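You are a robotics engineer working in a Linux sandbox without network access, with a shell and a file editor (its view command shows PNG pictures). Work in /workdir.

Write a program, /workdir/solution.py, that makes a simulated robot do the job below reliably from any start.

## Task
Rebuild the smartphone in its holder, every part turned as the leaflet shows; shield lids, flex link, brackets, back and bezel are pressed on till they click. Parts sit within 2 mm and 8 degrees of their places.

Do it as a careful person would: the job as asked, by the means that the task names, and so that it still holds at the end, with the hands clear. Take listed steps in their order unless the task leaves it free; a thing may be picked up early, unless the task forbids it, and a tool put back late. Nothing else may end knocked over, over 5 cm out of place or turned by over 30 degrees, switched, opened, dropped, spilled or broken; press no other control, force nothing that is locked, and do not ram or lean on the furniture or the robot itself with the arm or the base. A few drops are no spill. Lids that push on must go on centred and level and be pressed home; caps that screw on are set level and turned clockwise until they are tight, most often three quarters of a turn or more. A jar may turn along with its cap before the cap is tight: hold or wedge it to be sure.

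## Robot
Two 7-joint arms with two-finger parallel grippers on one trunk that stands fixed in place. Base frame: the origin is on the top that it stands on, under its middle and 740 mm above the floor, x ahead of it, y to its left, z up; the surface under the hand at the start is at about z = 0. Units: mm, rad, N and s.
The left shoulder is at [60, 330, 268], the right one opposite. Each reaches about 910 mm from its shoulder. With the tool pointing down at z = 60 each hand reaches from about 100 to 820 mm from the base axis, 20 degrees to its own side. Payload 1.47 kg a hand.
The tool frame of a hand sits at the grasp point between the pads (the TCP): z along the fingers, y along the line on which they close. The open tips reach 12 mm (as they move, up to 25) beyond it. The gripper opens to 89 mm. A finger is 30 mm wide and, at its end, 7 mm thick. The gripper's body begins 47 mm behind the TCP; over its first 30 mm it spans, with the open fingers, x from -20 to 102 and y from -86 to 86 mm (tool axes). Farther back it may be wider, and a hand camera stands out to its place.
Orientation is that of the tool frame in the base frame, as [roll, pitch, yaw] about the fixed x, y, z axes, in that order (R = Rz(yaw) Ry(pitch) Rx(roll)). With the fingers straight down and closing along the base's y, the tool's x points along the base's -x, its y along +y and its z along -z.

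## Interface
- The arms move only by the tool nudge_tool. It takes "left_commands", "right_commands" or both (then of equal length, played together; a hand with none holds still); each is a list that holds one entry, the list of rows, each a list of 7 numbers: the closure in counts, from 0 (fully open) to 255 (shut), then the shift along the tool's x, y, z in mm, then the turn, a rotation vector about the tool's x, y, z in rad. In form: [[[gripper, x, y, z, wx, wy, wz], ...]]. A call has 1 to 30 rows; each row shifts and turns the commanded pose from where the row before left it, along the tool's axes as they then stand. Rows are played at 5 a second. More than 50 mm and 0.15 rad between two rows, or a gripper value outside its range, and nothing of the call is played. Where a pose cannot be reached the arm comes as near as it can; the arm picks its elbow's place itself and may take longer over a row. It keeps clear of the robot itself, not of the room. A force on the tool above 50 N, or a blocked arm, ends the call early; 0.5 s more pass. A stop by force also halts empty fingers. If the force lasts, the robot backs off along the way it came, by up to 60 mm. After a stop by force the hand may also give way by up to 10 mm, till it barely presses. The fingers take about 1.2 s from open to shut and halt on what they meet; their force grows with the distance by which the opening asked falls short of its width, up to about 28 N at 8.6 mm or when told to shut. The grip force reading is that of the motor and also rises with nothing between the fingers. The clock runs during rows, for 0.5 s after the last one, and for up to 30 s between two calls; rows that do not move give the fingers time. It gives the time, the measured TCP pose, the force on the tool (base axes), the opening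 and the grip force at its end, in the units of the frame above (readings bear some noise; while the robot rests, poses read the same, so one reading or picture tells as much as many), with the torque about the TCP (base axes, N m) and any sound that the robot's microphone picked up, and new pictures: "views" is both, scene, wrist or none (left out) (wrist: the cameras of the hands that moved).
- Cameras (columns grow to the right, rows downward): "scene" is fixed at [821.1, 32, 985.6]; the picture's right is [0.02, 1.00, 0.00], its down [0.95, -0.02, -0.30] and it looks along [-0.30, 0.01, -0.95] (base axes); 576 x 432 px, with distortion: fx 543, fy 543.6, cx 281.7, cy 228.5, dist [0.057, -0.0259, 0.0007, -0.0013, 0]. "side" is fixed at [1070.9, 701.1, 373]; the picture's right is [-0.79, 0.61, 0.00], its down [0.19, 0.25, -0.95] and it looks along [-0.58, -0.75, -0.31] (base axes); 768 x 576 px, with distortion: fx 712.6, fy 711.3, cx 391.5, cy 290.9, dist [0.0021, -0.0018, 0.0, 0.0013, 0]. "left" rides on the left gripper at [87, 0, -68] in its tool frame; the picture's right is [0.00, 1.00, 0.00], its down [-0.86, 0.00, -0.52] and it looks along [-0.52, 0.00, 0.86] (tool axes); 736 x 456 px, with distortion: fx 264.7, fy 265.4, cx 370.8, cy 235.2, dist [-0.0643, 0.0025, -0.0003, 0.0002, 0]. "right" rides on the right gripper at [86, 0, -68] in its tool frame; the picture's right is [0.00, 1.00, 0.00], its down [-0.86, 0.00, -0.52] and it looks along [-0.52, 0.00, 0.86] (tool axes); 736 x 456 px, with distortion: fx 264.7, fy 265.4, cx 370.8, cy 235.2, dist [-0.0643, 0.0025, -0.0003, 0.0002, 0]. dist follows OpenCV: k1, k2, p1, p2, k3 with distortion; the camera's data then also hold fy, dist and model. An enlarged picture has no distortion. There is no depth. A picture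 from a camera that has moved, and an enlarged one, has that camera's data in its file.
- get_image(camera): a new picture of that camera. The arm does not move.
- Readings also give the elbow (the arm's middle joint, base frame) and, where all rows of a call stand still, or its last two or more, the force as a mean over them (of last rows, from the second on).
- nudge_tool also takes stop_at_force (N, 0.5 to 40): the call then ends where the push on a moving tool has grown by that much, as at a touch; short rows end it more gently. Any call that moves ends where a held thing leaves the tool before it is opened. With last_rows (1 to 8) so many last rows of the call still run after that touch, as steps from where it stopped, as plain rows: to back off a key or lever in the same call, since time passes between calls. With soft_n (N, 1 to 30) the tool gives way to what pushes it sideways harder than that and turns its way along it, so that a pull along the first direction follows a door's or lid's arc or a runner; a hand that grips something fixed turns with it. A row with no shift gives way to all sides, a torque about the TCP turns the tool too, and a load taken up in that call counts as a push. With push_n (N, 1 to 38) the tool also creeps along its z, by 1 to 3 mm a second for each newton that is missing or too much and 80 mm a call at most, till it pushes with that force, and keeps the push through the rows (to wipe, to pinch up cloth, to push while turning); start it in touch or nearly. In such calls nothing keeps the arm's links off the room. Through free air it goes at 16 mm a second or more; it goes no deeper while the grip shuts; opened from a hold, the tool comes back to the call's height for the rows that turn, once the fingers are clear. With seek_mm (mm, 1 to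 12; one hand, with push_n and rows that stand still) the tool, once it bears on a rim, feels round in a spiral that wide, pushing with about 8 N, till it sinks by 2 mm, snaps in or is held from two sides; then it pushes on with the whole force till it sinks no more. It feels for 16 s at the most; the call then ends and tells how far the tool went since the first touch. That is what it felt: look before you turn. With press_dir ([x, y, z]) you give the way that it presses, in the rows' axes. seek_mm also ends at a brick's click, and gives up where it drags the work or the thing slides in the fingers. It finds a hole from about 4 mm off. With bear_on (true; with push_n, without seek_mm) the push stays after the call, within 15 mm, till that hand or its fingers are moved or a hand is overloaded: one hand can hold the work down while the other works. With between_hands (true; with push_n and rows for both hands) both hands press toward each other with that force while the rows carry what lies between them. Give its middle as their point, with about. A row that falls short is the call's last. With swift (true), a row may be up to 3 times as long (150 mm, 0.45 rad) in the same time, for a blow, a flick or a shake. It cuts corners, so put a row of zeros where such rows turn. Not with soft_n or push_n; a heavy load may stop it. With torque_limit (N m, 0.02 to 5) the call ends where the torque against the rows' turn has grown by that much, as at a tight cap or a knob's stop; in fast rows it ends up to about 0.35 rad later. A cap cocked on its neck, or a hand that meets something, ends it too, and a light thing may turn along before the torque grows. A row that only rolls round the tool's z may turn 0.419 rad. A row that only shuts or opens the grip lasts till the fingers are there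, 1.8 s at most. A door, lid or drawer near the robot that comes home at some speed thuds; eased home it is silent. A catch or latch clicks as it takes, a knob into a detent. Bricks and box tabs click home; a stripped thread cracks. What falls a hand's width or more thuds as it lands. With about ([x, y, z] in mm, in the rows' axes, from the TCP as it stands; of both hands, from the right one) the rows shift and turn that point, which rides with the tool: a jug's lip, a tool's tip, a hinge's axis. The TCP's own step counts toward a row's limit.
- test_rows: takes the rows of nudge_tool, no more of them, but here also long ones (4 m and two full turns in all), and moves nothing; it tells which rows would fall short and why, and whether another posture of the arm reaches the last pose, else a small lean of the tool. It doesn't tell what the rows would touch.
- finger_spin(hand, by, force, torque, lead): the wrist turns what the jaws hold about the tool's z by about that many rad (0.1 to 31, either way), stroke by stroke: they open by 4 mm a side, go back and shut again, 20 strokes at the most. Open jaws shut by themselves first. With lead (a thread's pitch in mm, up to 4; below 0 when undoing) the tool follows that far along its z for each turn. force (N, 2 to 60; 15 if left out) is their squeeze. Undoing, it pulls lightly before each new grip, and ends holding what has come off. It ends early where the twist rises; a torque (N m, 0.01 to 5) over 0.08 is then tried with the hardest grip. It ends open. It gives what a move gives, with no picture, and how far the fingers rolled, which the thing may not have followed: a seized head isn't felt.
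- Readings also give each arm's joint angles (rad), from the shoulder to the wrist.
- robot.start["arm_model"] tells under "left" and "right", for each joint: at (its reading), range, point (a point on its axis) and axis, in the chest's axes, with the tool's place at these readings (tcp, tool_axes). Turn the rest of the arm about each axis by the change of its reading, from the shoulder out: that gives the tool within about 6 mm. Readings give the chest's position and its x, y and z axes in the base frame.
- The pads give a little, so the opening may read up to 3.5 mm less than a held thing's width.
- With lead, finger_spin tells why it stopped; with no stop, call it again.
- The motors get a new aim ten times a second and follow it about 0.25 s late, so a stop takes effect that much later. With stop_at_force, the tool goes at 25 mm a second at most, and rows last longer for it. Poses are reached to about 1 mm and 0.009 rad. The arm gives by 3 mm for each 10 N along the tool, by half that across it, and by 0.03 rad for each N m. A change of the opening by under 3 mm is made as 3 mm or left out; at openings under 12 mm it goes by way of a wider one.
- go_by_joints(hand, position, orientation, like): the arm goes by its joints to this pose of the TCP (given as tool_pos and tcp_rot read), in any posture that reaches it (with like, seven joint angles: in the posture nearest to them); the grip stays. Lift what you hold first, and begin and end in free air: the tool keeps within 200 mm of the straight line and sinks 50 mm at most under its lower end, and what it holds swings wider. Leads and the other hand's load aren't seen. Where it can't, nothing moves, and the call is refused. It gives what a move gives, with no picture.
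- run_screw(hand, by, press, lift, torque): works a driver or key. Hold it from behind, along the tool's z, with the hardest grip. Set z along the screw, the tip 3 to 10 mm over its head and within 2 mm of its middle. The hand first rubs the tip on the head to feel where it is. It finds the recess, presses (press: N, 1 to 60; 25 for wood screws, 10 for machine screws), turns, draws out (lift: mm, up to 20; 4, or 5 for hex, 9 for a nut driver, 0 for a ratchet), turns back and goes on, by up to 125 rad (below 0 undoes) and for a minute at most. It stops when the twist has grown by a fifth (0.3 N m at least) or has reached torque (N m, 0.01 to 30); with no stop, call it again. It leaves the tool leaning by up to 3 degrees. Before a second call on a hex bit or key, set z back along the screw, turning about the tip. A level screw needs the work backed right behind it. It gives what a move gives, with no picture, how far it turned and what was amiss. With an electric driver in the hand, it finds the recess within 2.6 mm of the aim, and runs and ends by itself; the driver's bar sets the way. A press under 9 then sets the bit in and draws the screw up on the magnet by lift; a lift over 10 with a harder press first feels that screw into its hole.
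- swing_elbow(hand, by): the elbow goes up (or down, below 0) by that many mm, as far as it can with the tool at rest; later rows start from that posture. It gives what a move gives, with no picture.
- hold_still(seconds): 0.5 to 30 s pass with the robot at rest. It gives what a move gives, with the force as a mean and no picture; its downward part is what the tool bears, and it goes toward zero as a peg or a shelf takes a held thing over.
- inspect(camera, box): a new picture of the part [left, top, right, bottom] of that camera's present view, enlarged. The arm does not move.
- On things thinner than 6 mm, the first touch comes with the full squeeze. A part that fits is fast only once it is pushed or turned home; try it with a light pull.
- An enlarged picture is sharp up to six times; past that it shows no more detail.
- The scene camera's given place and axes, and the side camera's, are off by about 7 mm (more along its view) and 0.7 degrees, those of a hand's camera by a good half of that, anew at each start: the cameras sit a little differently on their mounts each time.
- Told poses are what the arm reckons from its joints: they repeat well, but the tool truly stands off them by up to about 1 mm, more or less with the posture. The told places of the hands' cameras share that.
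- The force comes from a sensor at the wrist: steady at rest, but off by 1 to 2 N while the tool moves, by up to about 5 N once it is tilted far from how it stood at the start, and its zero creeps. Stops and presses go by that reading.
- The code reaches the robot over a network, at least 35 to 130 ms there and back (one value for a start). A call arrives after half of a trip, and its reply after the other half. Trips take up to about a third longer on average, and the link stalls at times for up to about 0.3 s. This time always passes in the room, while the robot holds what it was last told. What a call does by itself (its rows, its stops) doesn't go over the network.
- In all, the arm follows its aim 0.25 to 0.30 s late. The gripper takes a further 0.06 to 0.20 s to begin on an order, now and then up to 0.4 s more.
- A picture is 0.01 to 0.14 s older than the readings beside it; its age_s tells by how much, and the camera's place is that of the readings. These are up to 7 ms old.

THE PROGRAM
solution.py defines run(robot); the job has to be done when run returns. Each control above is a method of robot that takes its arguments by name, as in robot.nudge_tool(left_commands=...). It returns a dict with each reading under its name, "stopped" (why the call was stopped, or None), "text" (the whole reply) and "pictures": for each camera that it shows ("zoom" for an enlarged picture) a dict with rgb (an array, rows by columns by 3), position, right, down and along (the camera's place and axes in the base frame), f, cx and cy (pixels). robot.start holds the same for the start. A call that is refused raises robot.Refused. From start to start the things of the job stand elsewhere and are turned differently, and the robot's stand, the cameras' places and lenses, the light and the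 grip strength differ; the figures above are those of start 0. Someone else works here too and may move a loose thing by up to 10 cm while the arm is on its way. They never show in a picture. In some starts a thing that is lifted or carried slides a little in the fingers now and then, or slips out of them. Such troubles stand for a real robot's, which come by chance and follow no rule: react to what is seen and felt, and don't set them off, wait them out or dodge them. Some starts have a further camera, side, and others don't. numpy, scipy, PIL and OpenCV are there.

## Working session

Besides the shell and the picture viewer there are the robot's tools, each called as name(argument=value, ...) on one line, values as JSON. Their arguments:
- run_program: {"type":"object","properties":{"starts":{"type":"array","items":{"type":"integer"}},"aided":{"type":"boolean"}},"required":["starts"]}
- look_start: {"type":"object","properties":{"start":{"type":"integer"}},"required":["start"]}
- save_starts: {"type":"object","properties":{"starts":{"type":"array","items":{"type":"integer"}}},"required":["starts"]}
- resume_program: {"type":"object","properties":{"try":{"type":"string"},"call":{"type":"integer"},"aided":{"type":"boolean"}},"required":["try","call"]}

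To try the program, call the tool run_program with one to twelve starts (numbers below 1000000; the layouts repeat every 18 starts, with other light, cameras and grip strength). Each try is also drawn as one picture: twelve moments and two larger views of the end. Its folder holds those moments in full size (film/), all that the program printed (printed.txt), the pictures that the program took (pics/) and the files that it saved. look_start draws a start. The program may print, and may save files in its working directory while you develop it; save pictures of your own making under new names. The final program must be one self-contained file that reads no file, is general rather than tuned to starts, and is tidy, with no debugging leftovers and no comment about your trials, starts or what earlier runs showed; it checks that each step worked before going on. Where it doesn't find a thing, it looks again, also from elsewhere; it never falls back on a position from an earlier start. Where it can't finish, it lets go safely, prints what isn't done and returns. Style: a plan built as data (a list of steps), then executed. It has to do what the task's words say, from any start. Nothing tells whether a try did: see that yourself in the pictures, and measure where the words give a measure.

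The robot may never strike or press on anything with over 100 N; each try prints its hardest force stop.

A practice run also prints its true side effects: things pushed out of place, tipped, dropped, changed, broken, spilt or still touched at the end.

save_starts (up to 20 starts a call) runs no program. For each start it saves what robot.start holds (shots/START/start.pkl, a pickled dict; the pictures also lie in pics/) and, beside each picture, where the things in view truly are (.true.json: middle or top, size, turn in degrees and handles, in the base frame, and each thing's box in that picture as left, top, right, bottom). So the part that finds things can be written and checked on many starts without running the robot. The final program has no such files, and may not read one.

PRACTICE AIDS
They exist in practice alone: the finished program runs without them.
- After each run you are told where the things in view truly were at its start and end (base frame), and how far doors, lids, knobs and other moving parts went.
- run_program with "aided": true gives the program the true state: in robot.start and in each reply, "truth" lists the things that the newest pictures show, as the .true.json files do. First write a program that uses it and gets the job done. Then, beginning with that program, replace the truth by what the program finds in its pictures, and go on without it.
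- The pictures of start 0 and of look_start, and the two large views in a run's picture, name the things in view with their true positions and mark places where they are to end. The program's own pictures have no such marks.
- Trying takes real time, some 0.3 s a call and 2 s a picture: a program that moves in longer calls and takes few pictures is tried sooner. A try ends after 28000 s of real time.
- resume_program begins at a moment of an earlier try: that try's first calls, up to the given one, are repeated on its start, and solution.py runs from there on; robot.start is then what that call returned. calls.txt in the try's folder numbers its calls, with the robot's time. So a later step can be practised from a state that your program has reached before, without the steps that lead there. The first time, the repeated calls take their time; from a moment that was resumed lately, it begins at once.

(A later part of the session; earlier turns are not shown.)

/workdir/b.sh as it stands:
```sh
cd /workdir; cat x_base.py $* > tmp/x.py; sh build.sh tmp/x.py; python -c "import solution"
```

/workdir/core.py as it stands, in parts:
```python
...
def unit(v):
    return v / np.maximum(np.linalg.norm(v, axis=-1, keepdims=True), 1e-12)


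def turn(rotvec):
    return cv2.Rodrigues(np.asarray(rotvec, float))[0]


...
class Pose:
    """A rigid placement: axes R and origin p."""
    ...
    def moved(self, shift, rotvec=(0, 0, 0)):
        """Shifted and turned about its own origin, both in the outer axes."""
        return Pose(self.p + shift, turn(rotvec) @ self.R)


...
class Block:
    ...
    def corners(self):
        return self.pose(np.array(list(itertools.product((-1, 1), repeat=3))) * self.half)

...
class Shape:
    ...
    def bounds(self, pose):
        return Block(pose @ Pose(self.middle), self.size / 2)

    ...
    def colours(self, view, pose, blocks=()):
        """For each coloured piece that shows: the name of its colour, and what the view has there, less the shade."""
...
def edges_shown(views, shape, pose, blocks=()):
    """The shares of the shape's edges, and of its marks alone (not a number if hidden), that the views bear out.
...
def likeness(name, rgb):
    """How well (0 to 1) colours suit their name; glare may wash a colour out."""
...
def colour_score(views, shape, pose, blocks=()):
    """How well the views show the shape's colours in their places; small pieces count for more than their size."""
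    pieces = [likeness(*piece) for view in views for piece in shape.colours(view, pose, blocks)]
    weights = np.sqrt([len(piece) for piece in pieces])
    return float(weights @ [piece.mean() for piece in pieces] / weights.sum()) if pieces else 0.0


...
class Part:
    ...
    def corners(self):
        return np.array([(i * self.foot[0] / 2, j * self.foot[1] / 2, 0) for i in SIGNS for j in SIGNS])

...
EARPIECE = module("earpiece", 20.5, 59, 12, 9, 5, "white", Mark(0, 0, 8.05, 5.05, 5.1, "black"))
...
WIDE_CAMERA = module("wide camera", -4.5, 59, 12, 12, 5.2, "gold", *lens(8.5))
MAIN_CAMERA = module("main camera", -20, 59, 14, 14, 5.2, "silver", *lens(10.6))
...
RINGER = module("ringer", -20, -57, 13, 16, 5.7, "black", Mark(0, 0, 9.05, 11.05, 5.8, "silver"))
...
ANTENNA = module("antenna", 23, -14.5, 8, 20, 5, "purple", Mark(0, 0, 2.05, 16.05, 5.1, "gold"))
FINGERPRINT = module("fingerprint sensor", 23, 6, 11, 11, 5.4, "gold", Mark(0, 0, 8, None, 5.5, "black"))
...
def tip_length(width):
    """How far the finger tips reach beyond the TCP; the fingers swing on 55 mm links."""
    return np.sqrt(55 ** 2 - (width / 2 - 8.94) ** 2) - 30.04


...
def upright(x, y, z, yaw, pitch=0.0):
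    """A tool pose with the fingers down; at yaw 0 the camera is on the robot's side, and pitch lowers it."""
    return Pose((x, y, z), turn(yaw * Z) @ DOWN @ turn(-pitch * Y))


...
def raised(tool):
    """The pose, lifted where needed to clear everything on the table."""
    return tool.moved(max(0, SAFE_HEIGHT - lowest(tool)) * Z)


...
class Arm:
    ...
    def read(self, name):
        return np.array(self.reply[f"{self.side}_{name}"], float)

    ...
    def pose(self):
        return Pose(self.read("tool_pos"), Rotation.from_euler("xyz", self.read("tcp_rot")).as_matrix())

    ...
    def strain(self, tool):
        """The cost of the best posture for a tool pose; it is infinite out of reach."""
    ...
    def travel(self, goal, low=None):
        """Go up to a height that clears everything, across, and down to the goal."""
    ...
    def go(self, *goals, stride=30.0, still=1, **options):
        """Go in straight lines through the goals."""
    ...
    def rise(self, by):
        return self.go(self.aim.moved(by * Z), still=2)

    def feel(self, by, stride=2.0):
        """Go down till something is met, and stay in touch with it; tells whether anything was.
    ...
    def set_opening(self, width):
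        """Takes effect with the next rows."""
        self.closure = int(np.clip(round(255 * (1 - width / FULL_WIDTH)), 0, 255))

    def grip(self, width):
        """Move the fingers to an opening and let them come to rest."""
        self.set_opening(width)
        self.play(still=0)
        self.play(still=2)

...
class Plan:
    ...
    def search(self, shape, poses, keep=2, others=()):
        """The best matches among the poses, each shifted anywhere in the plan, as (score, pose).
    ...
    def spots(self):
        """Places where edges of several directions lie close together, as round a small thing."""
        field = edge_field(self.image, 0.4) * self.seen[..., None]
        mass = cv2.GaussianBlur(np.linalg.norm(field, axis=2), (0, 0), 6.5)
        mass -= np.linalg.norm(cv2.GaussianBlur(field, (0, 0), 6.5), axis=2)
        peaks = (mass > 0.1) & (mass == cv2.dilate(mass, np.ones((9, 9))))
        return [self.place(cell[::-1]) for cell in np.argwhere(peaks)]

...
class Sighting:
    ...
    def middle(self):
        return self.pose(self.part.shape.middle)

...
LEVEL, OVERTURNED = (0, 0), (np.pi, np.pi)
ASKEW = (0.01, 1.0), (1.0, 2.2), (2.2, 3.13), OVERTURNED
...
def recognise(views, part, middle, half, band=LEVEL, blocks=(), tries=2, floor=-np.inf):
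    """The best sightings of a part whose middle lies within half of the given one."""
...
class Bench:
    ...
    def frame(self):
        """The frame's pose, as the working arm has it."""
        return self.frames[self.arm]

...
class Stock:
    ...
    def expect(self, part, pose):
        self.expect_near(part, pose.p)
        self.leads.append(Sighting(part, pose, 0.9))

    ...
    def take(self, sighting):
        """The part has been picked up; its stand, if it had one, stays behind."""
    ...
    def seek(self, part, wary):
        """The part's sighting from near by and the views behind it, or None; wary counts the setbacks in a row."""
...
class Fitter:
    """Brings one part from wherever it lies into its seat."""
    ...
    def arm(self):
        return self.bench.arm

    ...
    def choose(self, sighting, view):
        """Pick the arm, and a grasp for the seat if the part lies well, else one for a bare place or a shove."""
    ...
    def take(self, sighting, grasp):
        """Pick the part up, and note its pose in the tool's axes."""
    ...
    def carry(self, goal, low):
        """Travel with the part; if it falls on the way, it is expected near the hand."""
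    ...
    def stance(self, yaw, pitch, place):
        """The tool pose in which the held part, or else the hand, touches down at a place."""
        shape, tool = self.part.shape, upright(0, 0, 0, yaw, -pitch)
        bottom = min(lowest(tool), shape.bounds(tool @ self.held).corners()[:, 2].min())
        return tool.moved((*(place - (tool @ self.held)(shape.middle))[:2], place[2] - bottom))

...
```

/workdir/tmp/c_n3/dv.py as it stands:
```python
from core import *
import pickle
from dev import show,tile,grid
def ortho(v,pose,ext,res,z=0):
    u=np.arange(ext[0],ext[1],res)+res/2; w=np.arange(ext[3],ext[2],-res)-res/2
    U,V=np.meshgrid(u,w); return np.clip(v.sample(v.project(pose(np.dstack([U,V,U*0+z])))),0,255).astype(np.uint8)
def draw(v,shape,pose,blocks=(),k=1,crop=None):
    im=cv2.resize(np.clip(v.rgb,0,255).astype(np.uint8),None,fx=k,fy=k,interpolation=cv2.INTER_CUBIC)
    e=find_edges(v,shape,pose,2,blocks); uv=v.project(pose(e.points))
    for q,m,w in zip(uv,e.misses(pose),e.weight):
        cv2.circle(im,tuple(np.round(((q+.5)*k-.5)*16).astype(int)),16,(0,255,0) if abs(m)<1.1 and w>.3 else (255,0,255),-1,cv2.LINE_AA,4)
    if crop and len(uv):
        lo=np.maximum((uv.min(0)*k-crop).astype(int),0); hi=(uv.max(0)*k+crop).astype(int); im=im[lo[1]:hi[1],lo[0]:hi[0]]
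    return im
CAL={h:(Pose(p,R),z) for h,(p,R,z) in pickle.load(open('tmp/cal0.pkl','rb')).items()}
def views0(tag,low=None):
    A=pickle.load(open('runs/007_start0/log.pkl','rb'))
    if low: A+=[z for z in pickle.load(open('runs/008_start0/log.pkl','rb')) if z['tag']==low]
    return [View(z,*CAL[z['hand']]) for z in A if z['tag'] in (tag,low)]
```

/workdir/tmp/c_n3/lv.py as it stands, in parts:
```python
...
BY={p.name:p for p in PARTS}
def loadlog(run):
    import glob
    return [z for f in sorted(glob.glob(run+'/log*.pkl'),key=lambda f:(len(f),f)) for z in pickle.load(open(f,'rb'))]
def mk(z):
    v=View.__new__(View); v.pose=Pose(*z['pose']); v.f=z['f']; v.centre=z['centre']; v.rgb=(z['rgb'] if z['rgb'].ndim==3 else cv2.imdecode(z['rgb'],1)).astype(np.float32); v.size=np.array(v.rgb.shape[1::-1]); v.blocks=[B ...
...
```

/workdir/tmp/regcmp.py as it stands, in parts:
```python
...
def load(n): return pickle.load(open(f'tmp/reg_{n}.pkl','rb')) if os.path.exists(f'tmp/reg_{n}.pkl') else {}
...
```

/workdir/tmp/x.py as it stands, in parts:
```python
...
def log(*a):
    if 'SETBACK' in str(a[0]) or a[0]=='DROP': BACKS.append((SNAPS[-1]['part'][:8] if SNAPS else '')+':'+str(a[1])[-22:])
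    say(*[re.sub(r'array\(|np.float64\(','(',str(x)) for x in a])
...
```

View /workdir/tmp/a.png

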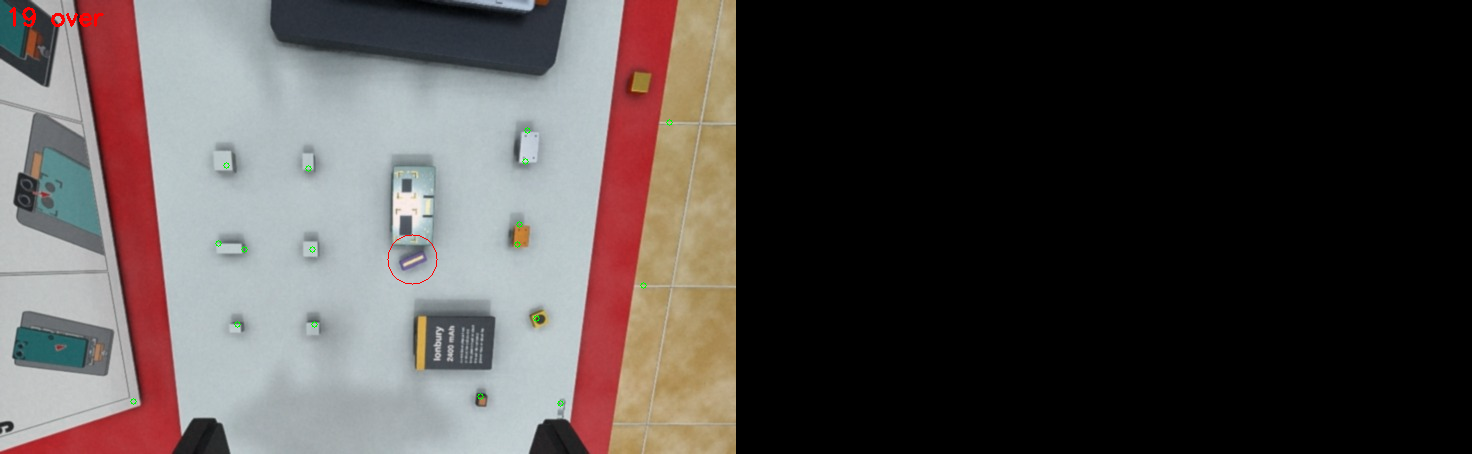

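```bash
cd /workdir
cat mkres.py x_resume.py ed.py lv.py; head -3 runs/041_start62/calls.txt | cut -c1-200; grep -n "111[0-9]\.\|112[0-9]\." runs/041_start62/calls.txt | cut -c1-160 | head; grep -n " 36[0-9]\.\| 37[0-9]\." runs/041_start61/calls.txt | cut -c1-160 | head
```

```text
# mkres.py RUN TIME TO [extra files]: builds solution.py to resume at the attempt that began at TIME; prints the call number
import sys,pickle,os
run,t,to=sys.argv[1],float(sys.argv[2]),sys.argv[3]
S=min(pickle.load(open(f'runs/{run}/snaps.pkl','rb')),key=lambda s:abs(s['t']-t))
n=max(int(l.split()[0]) for l in open(f'runs/{run}/calls.txt') if l[0].isdigit() and float(l.split()[1])<=S['t']+.06 and 'inspect' not in l)
open('tmp/x_state.py','w').write(f'\nS={S!r}\nTO={to!r}\n')
os.system('sh b.sh tmp/x_state.py x_resume.py '+' '.join(sys.argv[4:])); print(S['part'],S['t'],'call',n)

MODEL={'left': {'at': [0.64438, -0.42377, -0.2995, 2.29511, -0.12776, 1.25559, -2.73144], 'range': [[-3.05433, 3.05433], [-2.02458, 2.05949], [-3.05433, 3.05433], [-0.05236, 3.15905], [-3.05433, 3.05433], [-1.65806, 3.10669], [-3.05433, 3.05433]], 'point': [[60.0, 330.0, 0.0], [60.0, 330.0, 0.0], [-36.3, 402.4, 267.1], [9.5, 387.3, 287.7], [334.0, 257.1, 254.8], [334.0, 257.1, 254.8], [403.7, 226.8, 157.8]], 'axis': [[0.0, 0.0, -1.0], [0.6007, 0.7994, 0.0], [0.3288, -0.247, -0.9115], [0.3591, 0.9254, -0.1213], [-0.8721, 0.379, 0.3097], [0.3985, 0.9172, -0.0001], [-0.0003, 0.0003, 1.0]], 'slides': [False, False, False, False, False, False, False], 'tcp': [403.8, 226.7, 8.0], 'tool_axes': [[-1.0, -0.0003, -0.0003], [-0.0003, 1.0, -0.0003], [0.0003, -0.0003, -1.0]]}, 'right': {'at': [1.43658, -0.44, -0.89797, 2.20034, -0.35954, 1.24704, -2.43526], 'range': [[-3.05433, 3.05433], [-2.02458, 2.05949], [-3.05433, 3.05433],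 [-0.05236, 3.15905], [-3.05433, 3.05433], [-1.65806, 3.10669], [-3.05433, 3.05433]], 'point': [[60.0, -330.0, 0.0], [60.0, -330.0, 0.0], [43.3, -453.7, 265.1], [87.9, -429.8, 279.1], [370.1, -224.7, 238.9], [370.1, -224.7, 238.9], [428.0, -175.4, 141.9]], 'axis': [[0.0, 0.0, 1.0], [-0.991, 0.1339, 0.0], [-0.057, -0.4221, 0.9048], [-0.5228, 0.7847, 0.3331], [0.7211, 0.6155, -0.3181], [-0.6494, 0.7605, -0.0006], [0.0003, -0.0005, -1.0]], 'slides': [False, False, False, False, False, False, False], 'tcp': [428.0, -175.5, -7.9], 'tool_axes': [[-1.0, -0.0005, -0.0003], [-0.0005, 1.0, -0.0005], [0.0003, -0.0005, -1.0]]}}

class Proxy:
    def __init__(s,r):
        s.r=r; s.start=dict(r.start); s.start.setdefault('arm_model',MODEL)
        s.start['pictures']={h:r.get_image(camera=h)['pictures'][h] for h in('left','right')}
    def __getattr__(s,n): return getattr(s.r,n)
_plan=make_plan
def make_plan(bench,stock):
    by={p.name:p for p in PARTS}
    for a,(cam,zoom,tip,fr) in zip(bench.arms,S['arms']):
        a.camera,a.zoom,a.tip_error=Pose(*cam),zoom,tip; bench.frames[a]=Pose(*fr); a.leaflet=Block(Pose(*S['leaf'][0]),np.array(S['leaf'][1]))
        if a.side==S['arm']: bench.arm=a
    bench.seated=[by[n] for n in S['seated']]
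    stock.leads=[Sighting(by[n],Pose(*p),sc) for n,p,sc in S['leads']]; stock.stands={by[n]:Pose(*p) for n,p in S['stands'].items()}; stock.bare=[(np.array(p),r) for p,r in S['bare']]
    plan=_plan(bench,stock); names=[s[0] for s in plan]
    return [s for s in plan[names.index('fit the '+S['part']):names.index('fit the '+TO)+1] if s[0][8:] not in S['seated']]
_run=run
def run(robot): _run(Proxy(robot))
def sub(f,a,b,n=1):
    f='/workdir/src/'+f; s=open(f).read(); assert s.count(a)>=1,(f,a); open(f,'w').write(s.replace(a,b) if n==0 else s.replace(a,b,n))
def cut(f,a,b,new):
    f='/workdir/src/'+f; s=open(f).read(); i=s.index(a); j=s.index(b,i) if b else len(s); open(f,'w').write(s[:i]+new+s[j:])
from dv import *
import sys
BY={p.name:p for p in PARTS}
def loadlog(run):
    import glob
    return [z for f in sorted(glob.glob(run+'/log*.pkl'),key=lambda f:(len(f),f)) for z in pickle.load(open(f,'rb'))]
def mk(z):
    v=View.__new__(View); v.pose=Pose(*z['pose']); v.f=z['f']; v.centre=z['centre']; v.rgb=(z['rgb'] if z['rgb'].ndim==3 else cv2.imdecode(z['rgb'],1)).astype(np.float32); v.size=np.array(v.rgb.shape[1::-1]); v.blocks=[Block(Pose(p,R),h) for p,R,h in z.get('blocks',[])]; v.tool=Pose(*z['tool']); return v
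def sheet(run,sel,n=4,fx=.6,name='a',over=True,gamma=.7):
    A=loadlog(run); ims=[]
    for i,z in enumerate(A):
        if not sel(i,z): continue
        v=mk(z); im=draw(v,BY[z['part']].shape,Pose(*z['P'])) if over and 'P' in z else v.rgb
        im=(255*(im/255)**gamma).astype(np.uint8); cv2.putText(im,f"{i} {z['tag']} {z.get('part','')}",(5,25),0,.9,(255,0,0),2); ims.append(im)
    show(name,cv2.resize(tile(ims,n),None,fx=fx,fy=fx,interpolation=cv2.INTER_AREA))
np.set_printoptions(precision=2,suppress=True,linewidth=200)
def fmt(p): return f'{p.p} {np.degrees(rotvec_of(p.R)).round(1)}'
1 4.3 s go_by_joints
2 5.5 s nudge_tool
3 5.5 s inspect
728:728 1110.8 s nudge_tool
729:729 1111.9 s nudge_tool
730:730 1112.0 s inspect
731:731 1113.0 s nudge_tool
732:732 1114.9 s go_by_joints
733:733 1115.9 s nudge_tool
734:734 1117.1 s nudge_tool
735:735 1118.1 s nudge_tool
736:736 1119.3 s go_by_joints
737:737 1121.6 s nudge_tool
248:248 360.9 s nudge_tool
249:249 362.1 s nudge_tool
250:250 363.2 s nudge_tool
251:251 363.3 s inspect
252:252 364.3 s nudge_tool
253:253 365.6 s go_by_joints
254:254 366.3 s nudge_tool
255:255 367.5 s nudge_tool
256:256 368.5 s nudge_tool
257:257 370.4 s go_by_joints
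```

```bash
cd /workdir && cat > x_drag.py <<'E'

def drag_test(bench,stock,part,way,force,pitch,opening=0):
    s,_=stock.seek(part,0); arm=bench.arm
    top=part.shape.bounds(s.pose).corners()[:,2].max(); way=np.array(way,float)
    def tool_at(yaw):
        t=upright(0,0,0,yaw,-pitch); c=t((-15*(pitch>0),0,tip_length(0)))
        return t.moved(np.array([*s.middle[:2],top])-c)
    tool=min((tool_at(np.arctan2(way[1],way[0])+k*np.pi/2) for k in range(4)),key=lambda t:arm.strain(t)+.1*abs(t.R[:,1]@unit(way)))
    arm.set_opening(0); arm.travel(tool.moved(15*Z),tool); free=arm.read('force')
    hit=arm.feel(19,stride=1)
    for _ in range(5):
        if arm.read('force')[2]-free[2]<force-1.5: arm.rise(-1)
    f0=arm.read('force')-free; p0=arm.pose.p
    arm.go(arm.aim.moved(way),stride=2,still=2)
    f1=arm.read('force')-free; p1=arm.pose.p
    arm.rise(25); stock.expect(part,s.pose.moved(way/2))
    s2,_=stock.seek(part,0)
    print(part.name,'F',force,'pitch',pitch,hit,round(p0[2]-tool.p[2],1),f0,f1,'hand',(p1-p0)[:2],'part',s2.middle-s.middle,round(np.degrees(s2.pose.tilt)))
_plan2=make_plan
def make_plan(bench,stock):
    _plan2(bench,stock)
    stock.expect(WIDE_CAMERA,Pose((329,91.5,6.75),turn(np.pi*X)))
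    T=[(WIDE_CAMERA,(0,12,0),3,0),(WIDE_CAMERA,(0,12,0),6,0),(WIDE_CAMERA,(0,12,0),4,.5),
       (RINGER,(0,-12,0),3,0),(RINGER,(0,-12,0),7,0),(RINGER,(0,12,0),4,.5),(ANTENNA,(0,-12,0),3,0),(ANTENNA,(0,-12,0),4,.6)]
    return [('x',1,drag_test,bench,stock,*t) for t in T]
E
python mkres.py 041_start61 368.5 "wide camera" x_drag.py
```

```text
wide camera 368.5 call 256
```

resume_program(try="041_start61", call=256, aided=true)

```text
start 61: the program ran to its end; ended at 637 s after 183 calls; force stops 1, the hardest at 55 N; side effects: none; picture: runs/042_start61/film.png
truly, at the start (base frame, mm): clamped phone frame middle [485.0, 100.0, 18.0], turned 90.0 degrees; main camera middle [622.0, -48.0, 7.0], turned -103.0 degrees; wide camera middle [360.0, 144.0, 7.0], turned -90.0 degrees; front camera middle [636.0, -119.0, 7.0], turned 37.0 degrees; earpiece middle [619.0, 70.0, 7.0], turned 36.0 degrees; ringer module middle [385.0, 13.0, 7.0], turned -21.0 degrees; headphone jack middle [688.0, 181.0, 3.0], turned 167.0 degrees; vibration unit middle [358.0, 357.0, 7.0], turned 177.0 degrees; antenna module middle [467.0, -4.0, 7.0], turned 104.0 degrees; fingerprint sensor middle [408.0, -133.0, 7.0], turned -37.0 degrees; green main board middle [530.0, -70.0, 15.0], turned 90.0 degrees; blue charging board middle [546.0, 240.0, 16.0], turned 90.0 degrees; smartphone battery middle [565.0, -170.0, 16.0], turned 90.0 degrees; large shield lid middle [610.0, -30.0, 15.0], turned 89.0 degrees; small shield lid middle [610.0, -90.0, 15.0], turned 90.0 degrees; main flex link middle [480.0, 310.0, 14.0], turned 90.0 degrees
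truly, at the end (base frame, mm): 
wide camera F 3 pitch 0 True -0.9 [-0.6  0.5  3. ] [-0.2 -1.   2.8] hand [ 0.5 11.9] part [-0.38 12.98 -0.1 ] 177
wide camera F 6 pitch 0 True 0.0 [-1.7  1.2  5.5] [-0.1 -1.3  3.3] hand [ 1.  10.9] part [ 0.73 11.46  1.41] 176
wide camera F 4 pitch 0.5 True -1.4 [0.  0.7 5.9] [ 0.5 -2.2  5.4] hand [-0.2 10.1] part [-0.87 10.65 -0.59] 180
ringer F 3 pitch 0 True -0.7 [-0.8  0.7  2.6] [-0.1  2.   3.2] hand [ -0.2 -11.7] part [ 0.   -0.29  0.19] 0
ringer F 7 pitch 0 True -0.5 [-2.4  2.2  7.3] [ 0.3 -0.4  0.6] hand [ 0.2 -1. ] part [-0.45  0.04 -0.3 ] 0
ringer F 4 pitch 0.5 True 0.0 [-1.   1.6  5.1] [-0.5  0.3  0.7] hand [-0.4 12.2] part [ 0.79 -0.53  0.22] 0
antenna F 3 pitch 0 True -0.4 [-0.3  0.4  2.4] [0.3 1.6 3. ] hand [  0.2 -11.1] part [0.02 0.06 0.55] 0
antenna F 4 pitch 0.6 True -0.5 [-0.7  0.2  2.6] [ 0.  -0.1  0.2] hand [  0.1 -12.4] part [-0.43  0.39 -0.06] 0
The phone is rebuilt.
real | 256 | cpu | 32 | 0 | setbacks
```

```bash
cd /workdir; python - <<'E'
s=open('x_drag.py').read()
s=s[:s.index('_plan2=make_plan')]+'''
def put_at(bench,stock,part,uv,yaw):
    f=Fitter(bench,stock,part); s,views=stock.seek(part,0); f.upsets=3
    g=f.choose(s,views[0]); f.take(s,g); arm=f.arm
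    place=bench.frame((*uv,-14))
    tool=min((f.stance(bench.frame.yaw+yaw+k*np.pi,0,place) for k in(0,1)),key=arm.strain)
    f.carry(tool.moved(25*Z),tool); arm.feel(30); stock.expect(part,arm.pose@f.held); arm.grip(arm.width+4); arm.go(raised(arm.aim))
_plan2=make_plan
def make_plan(bench,stock):
    _plan2(bench,stock); R=bench.frame.R; P=[]
    for part,uv in((ANTENNA,(49,20)),(RINGER,(-49,0)),(MAIN_CAMERA,(49,-50)),(EARPIECE,)*0 or (FINGERPRINT,(-49,50))):
        P+=[('p',1,put_at,bench,stock,part,uv,np.pi/2),('x',1,drag_test,bench,stock,part,R@(0,-12,0),3,0),('x',1,drag_test,bench,stock,part,R@(0,-10,0),3,.5)]
    return P
_co=carry_out
def carry_out(step):
    t=_co(step)
    if t: print('trouble',t)
'''
open('x_drag.py','w').write(s)
E
python mkres.py 041_start61 368.5 "wide camera" x_drag.py
```

```text
wide camera 368.5 call 256
```

resume_program(try="041_start61", call=256, aided=true)

```text
start 61: the program ran to its end; ended at 790 s after 281 calls; force stops 0; side effects: none; picture: runs/043_start61/film.png
truly, at the start (base frame, mm): clamped phone frame middle [485.0, 100.0, 18.0], turned 90.0 degrees; main camera middle [622.0, -48.0, 7.0], turned -103.0 degrees; wide camera middle [360.0, 144.0, 7.0], turned -90.0 degrees; front camera middle [636.0, -119.0, 7.0], turned 37.0 degrees; earpiece middle [619.0, 70.0, 7.0], turned 36.0 degrees; ringer module middle [385.0, 13.0, 7.0], turned -21.0 degrees; headphone jack middle [688.0, 181.0, 3.0], turned 167.0 degrees; vibration unit middle [358.0, 357.0, 7.0], turned 177.0 degrees; antenna module middle [467.0, -4.0, 7.0], turned 104.0 degrees; fingerprint sensor middle [408.0, -133.0, 7.0], turned -37.0 degrees; green main board middle [530.0, -70.0, 15.0], turned 90.0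 degrees; blue charging board middle [546.0, 240.0, 16.0], turned 90.0 degrees; smartphone battery middle [565.0, -170.0, 16.0], turned 90.0 degrees; large shield lid middle [610.0, -30.0, 15.0], turned 89.0 degrees; small shield lid middle [610.0, -90.0, 15.0], turned 90.0 degrees; main flex link middle [480.0, 310.0, 14.0], turned 90.0 degrees
truly, at the end (base frame, mm): clamped phone frame middle [485.0, 100.0, 18.0], turned 90.0 degrees; main camera middle [555.0, 148.0, 19.0], turned 89.0 degrees; wide camera middle [328.0, 93.0, 3.0], turned -24.0 degrees; front camera middle [426.0, 108.0, 31.0], turned 90.0 degrees; earpiece middle [426.0, 120.0, 31.0], turned 90.0 degrees; ringer module middle [505.0, 53.0, 19.0], turned 0.0 degrees; headphone jack middle [688.0, 181.0, 3.0], turned 167.0 degrees; vibration unit middle [358.0, 357.0, 7.0], turned 177.0 degrees; antenna module middle [485.0, 149.0, 19.0], turned 90.0 degrees; fingerprint sensor middle [457.0, 50.0, 19.0], turned 4.0 degrees; green main board middle [530.0, -70.0, 15.0], turned 90.0 degrees; blue charging board middle [546.0, 240.0, 16.0], turned 90.0 degrees; smartphone battery middle [565.0, -170.0, 16.0], turned 90.0 degrees; large shield lid middle [610.0, -30.0, 15.0], turned 89.0 degrees; small shield lid middle [610.0, -90.0, 15.0], turned 90.0 degrees; main flex link middle [480.0, 310.0, 14.0], turned 90.0 degrees
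antenna F 3 pitch 0 True 1.1 [-0.3  0.2  2.4] [-1.3  0.   2.9] hand [11.2 -0.1] part [10.89 -0.52  1.05] 0
antenna F 3 pitch 0.5 True 0.9 [-0.2  0.   3.2] [-1.8 -0.1  4.6] hand [ 8.9 -0.3] part [7.63 0.26 0.9 ] 0
ringer F 3 pitch 0 True -0.7 [-0.7  0.5  2.6] [-1.1 -0.6  2.7] hand [11.4  0.2] part [10.17  0.4  -0.44] 0
ringer F 3 pitch 0.5 True -0.3 [ 0.6 -0.6  2.4] [-1.5 -0.5  3.9] hand [9.7 0.6] part [9.12 1.14 0.54] 0
main camera F 3 pitch 0 True -0.2 [ 0.5 -0.6  2.5] [-1.1 -0.1  3.7] hand [11.2 -0.1] part [12.14 -0.28 -0.4 ] 0
main camera F 3 pitch 0.5 True -0.5 [0.3 0.3 2.6] [-1.  -0.5  2.7] hand [ 9.6 -0.2] part [ 8.95 -0.59 -0.44] 0
fingerprint sensor F 3 pitch 0 True 0.3 [-0.1 -0.4  2.6] [-1.3  0.   2.8] hand [11.9  0.4] part [12.05 -0.12  0.49] 0
fingerprint sensor F 3 pitch 0.5 True -0.1 [-0.2 -0.2  2.4] [-0.9  0.1  2.3] hand [9.6 0.1] part [ 9.9  -0.37 -0.23] 1
The phone is rebuilt.
real | 439 | cpu | 62 | 0 | setbacks
```

```bash
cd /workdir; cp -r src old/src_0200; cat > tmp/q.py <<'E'
from lv import *
def case(run,idx,part,place):
    A=loadlog('runs/'+run); V=[mk(A[i]) for i in idx]; part=BY[part]; place=np.array(place,float)
    print(run,part.name)
    for band in (LEVEL,*ASKEW):
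        for s in recognise(V,part,place,14,band,[],3,0)[:1]:
            print('  ',s.middle.round(1),round(np.degrees(s.pose.tilt)),'score',round(float(s.score),2),'edges',np.round(edges_shown(V,part.shape,s.pose),2),'col',round(colour_score(V,part.shape,s.pose),2),[[(n,len(c),round(float(likeness(n,c).mean()),2)) for n,c in part.shape.colours(v,s.pose)] for v in V])
case('041_start63',(87,88,89),'earpiece',(673.83,-24.77,6.71))
case('041_start61',(66,67,68),'wide camera',(329.57,92.55,7.49))
case('041_start63',(60,61,62),'earpiece',(606.69,257.45,5.81))
E
PYTHONPATH=$PYTHONPATH:. python tmp/q.py; ls shots/0 shots/0/pics; python -c "
import json,glob; d=json.load(open(glob.glob('shots/0/pics/*scene*.true.json')[0])); print(type(d), str(d)[:400])"
```

```text
041_start63 earpiece
   [675.4 -24.6   3.7] 0 score 0.12 edges [0.34 0.38] col 0.23 [[('white', 30, 0.27), ('black', 28, 0.05)], [('white', 94, 0.27), ('black', 28, 0.16)], [('white', 70, 0.3), ('black', 28, 0.22)]]
   [676.1 -25.7   5.4] 60 score 0.27 edges [0.42 0.29] col 0.54 [[('white', 70, 0.56), ('black', 28, 0.01)], [('white', 44, 0.74)], [('white', 40, 0.77)]]
   [675.  -23.9   3.8] 90 score 0.56 edges [0.83  nan] col 0.57 [[('white', 28, 0.98)], [('white', 137, 0.48)], [('white', 98, 0.45)]]
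   [675.2 -24.2   4.1] 155 score 0.27 edges [0.44  nan] col 0.5 [[('white', 110, 0.41)], [('white', 110, 0.61)], [('white', 138, 0.49)]]
   [675.4 -25.7   0.5] 180 score 0.22 edges [0.38  nan] col 0.46 [[('white', 70, 0.52)], [('white', 110, 0.48)], [('white', 110, 0.39)]]
041_start61 wide camera
   [328.3  92.9   9.6] 0 score 0.16 edges [0.32 0.11] col 0.38 [[('gold', 32, 1.0), ('black', 24, 0.0), ('blue', 9, 0.01)], [('gold', 72, 0.64), ('black', 24, 0.0), ('blue', 9, 0.0)], [('gold', 72, 0.78), ('black', 24, 0.0), ('blue', 9, 0.0)]]
   [327.3  93.3   7. ] 32 score 0.22 edges [0.39 0.1 ] col 0.44 [[('gold', 72, 0.94), ('black', 24, 0.0), ('blue', 9, 0.0)], [('gold', 112, 0.64), ('black', 24, 0.0), ('blue', 9, 0.0)], [('gold', 72, 0.94), ('black', 24, 0.0), ('blue', 9, 0.0)]]
   [327.8  92.9   4.1] 131 score 0.6 edges [0.68  nan] col 0.84 [[('gold', 140, 1.0)], [('gold', 180, 0.73)], [('gold', 100, 0.8)]]
   [328.4  92.8   4.1] 177 score 0.67 edges [0.79  nan] col 0.78 [[('gold', 100, 0.99)], [('gold', 140, 0.69)], [('gold', 140, 0.69)]]
   [328.4  92.9   3.9] 180 score 0.61 edges [0.72  nan] col 0.78 [[('gold', 100, 0.99)], [('gold', 140, 0.69)], [('gold', 140, 0.69)]]
041_start63 earpiece
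   [604.5 259.2   7.1] 0 score 0.31 edges [0.44 0.1 ] col 0.62 [[('white', 30, 0.98), ('black', 28, 0.02)], [('white', 58, 0.91), ('black', 28, 0.34)], [('white', 70, 0.94), ('black', 28, 0.23)]]
   [604.3 249.9   5.9] 8 score 0.3 edges [0.35 0.23] col 0.8 [[('white', 30, 0.98), ('black', 28, 0.1)], [('white', 58, 0.97), ('black', 28, 0.95)], [('white', 70, 0.96), ('black', 28, 0.69)]]
   [607.5 259.2   7.9] 84 score 0.61 edges [0.63  nan] col 0.94 [[('white', 28, 0.98)], [('white', 98, 0.93)], [('white', 68, 0.95)]]
   [604.5 259.1  11.3] 175 score 0.69 edges [0.72  nan] col 0.96 [[('white', 70, 0.98)], [('white', 98, 0.95)], [('white', 110, 0.95)]]
   [604.5 259.2  11.4] 180 score 0.6 edges [0.62  nan] col 0.96 [[('white', 70, 0.98)], [('white', 98, 0.95)], [('white', 110, 0.95)]]
shots/0:
pics
start.pkl

shots/0/pics:
000_left.json
000_left.png
000_left.true.json
000_right.json
000_right.png
000_right.true.json
000_scene.json
000_scene.png
000_scene.true.json
000_side.json
000_side.png
000_side.true.json
<class 'dict'> {'time_s': 0.0, 'things': [{'name': 'clamped phone frame', 'centre': [576.0, 9.0, 18.0], 'size': [110.0, 190.0, 28.0], 'yaw': 94.0, 'tilt': 0, 'foot_top_z': [4.0, 32.0], 'box': [232, 213, 298, 319]}, {'name': 'main camera', 'centre': [452.0, 124.0, 7.0], 'size': [14.0, 14.0, 7.0], 'yaw': -127.0, 'tilt': 0, 'foot_top_z': [4.0, 11.0], 'box': [318, 198, 328, 207]}, {'name': 'wide camera', 'centre': [
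```

```bash
cd /workdir && python - <<'E'
import re,glob,numpy as np,collections
E=collections.defaultdict(list)
for r in sorted(glob.glob('runs/03[79]_*')+glob.glob('runs/04[01]_*')):
    try: L=open(r+'/log.txt').read().split('\n')
    except: continue
    part=None;seat=False;t=d=0
    for l in L:
        m=re.search(r'== (.*) [\d.]+$',l)
        if m: part=m[1]
        if ' choose ' in l: seat='seat True' in l; m=re.search(r'tool \[([^]]*)\]',l); tool=m and [float(x) for x in m[1].split()]; t=0
        m=re.search(r'  touch True (\S+)',l)
        if m: t=float(m[1])
        m=re.search(r'depth error (\S+)',l)
        if m: d=float(m[1])
        m=re.search(r'  shut (\S+) (\S+)',l)
        if m and seat: E[part].append((float(m[2])>6,t,d,tool[2],r[5:]))
for k,v in E.items():
    print(k,len(v),[x[1:] for x in v if not x[0]])
E
```

```text
earpiece 60 [(1.12, -0.4, 26.38, '039_start13')]
front camera 54 []
wide camera 52 []
main camera 54 []
charging board 48 []
headphone jack 48 []
ringer 50 []
vibration unit 51 []
antenna 44 [(0, -0.06, 26.24, '037_start43')]
fingerprint sensor 47 []
main board 44 []
battery 41 []
small shield lid 37 []
large shield lid 43 [(-2.02, -0.16, 24.85, '039_start17'), (0.87, 0.18, 24.85, '041_start65')]
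flex link 41 [(0, -0.72, 24.55, '039_start3'), (0.12, -0.04, 24.55, '041_start58')]
black bracket 40 [(-0.05, -0.43, 22.79, '039_start6')]
silver bracket 35 [(3.44, 0.02, 22.79, '037_start48'), (-0.04, -0.42, 22.79, '041_start57')]
back 46 []
bezel 33 [(0.27, -0.05, 24.46, '039_start10'), (0.94, -0.11, 24.46, '040_start1')]
```

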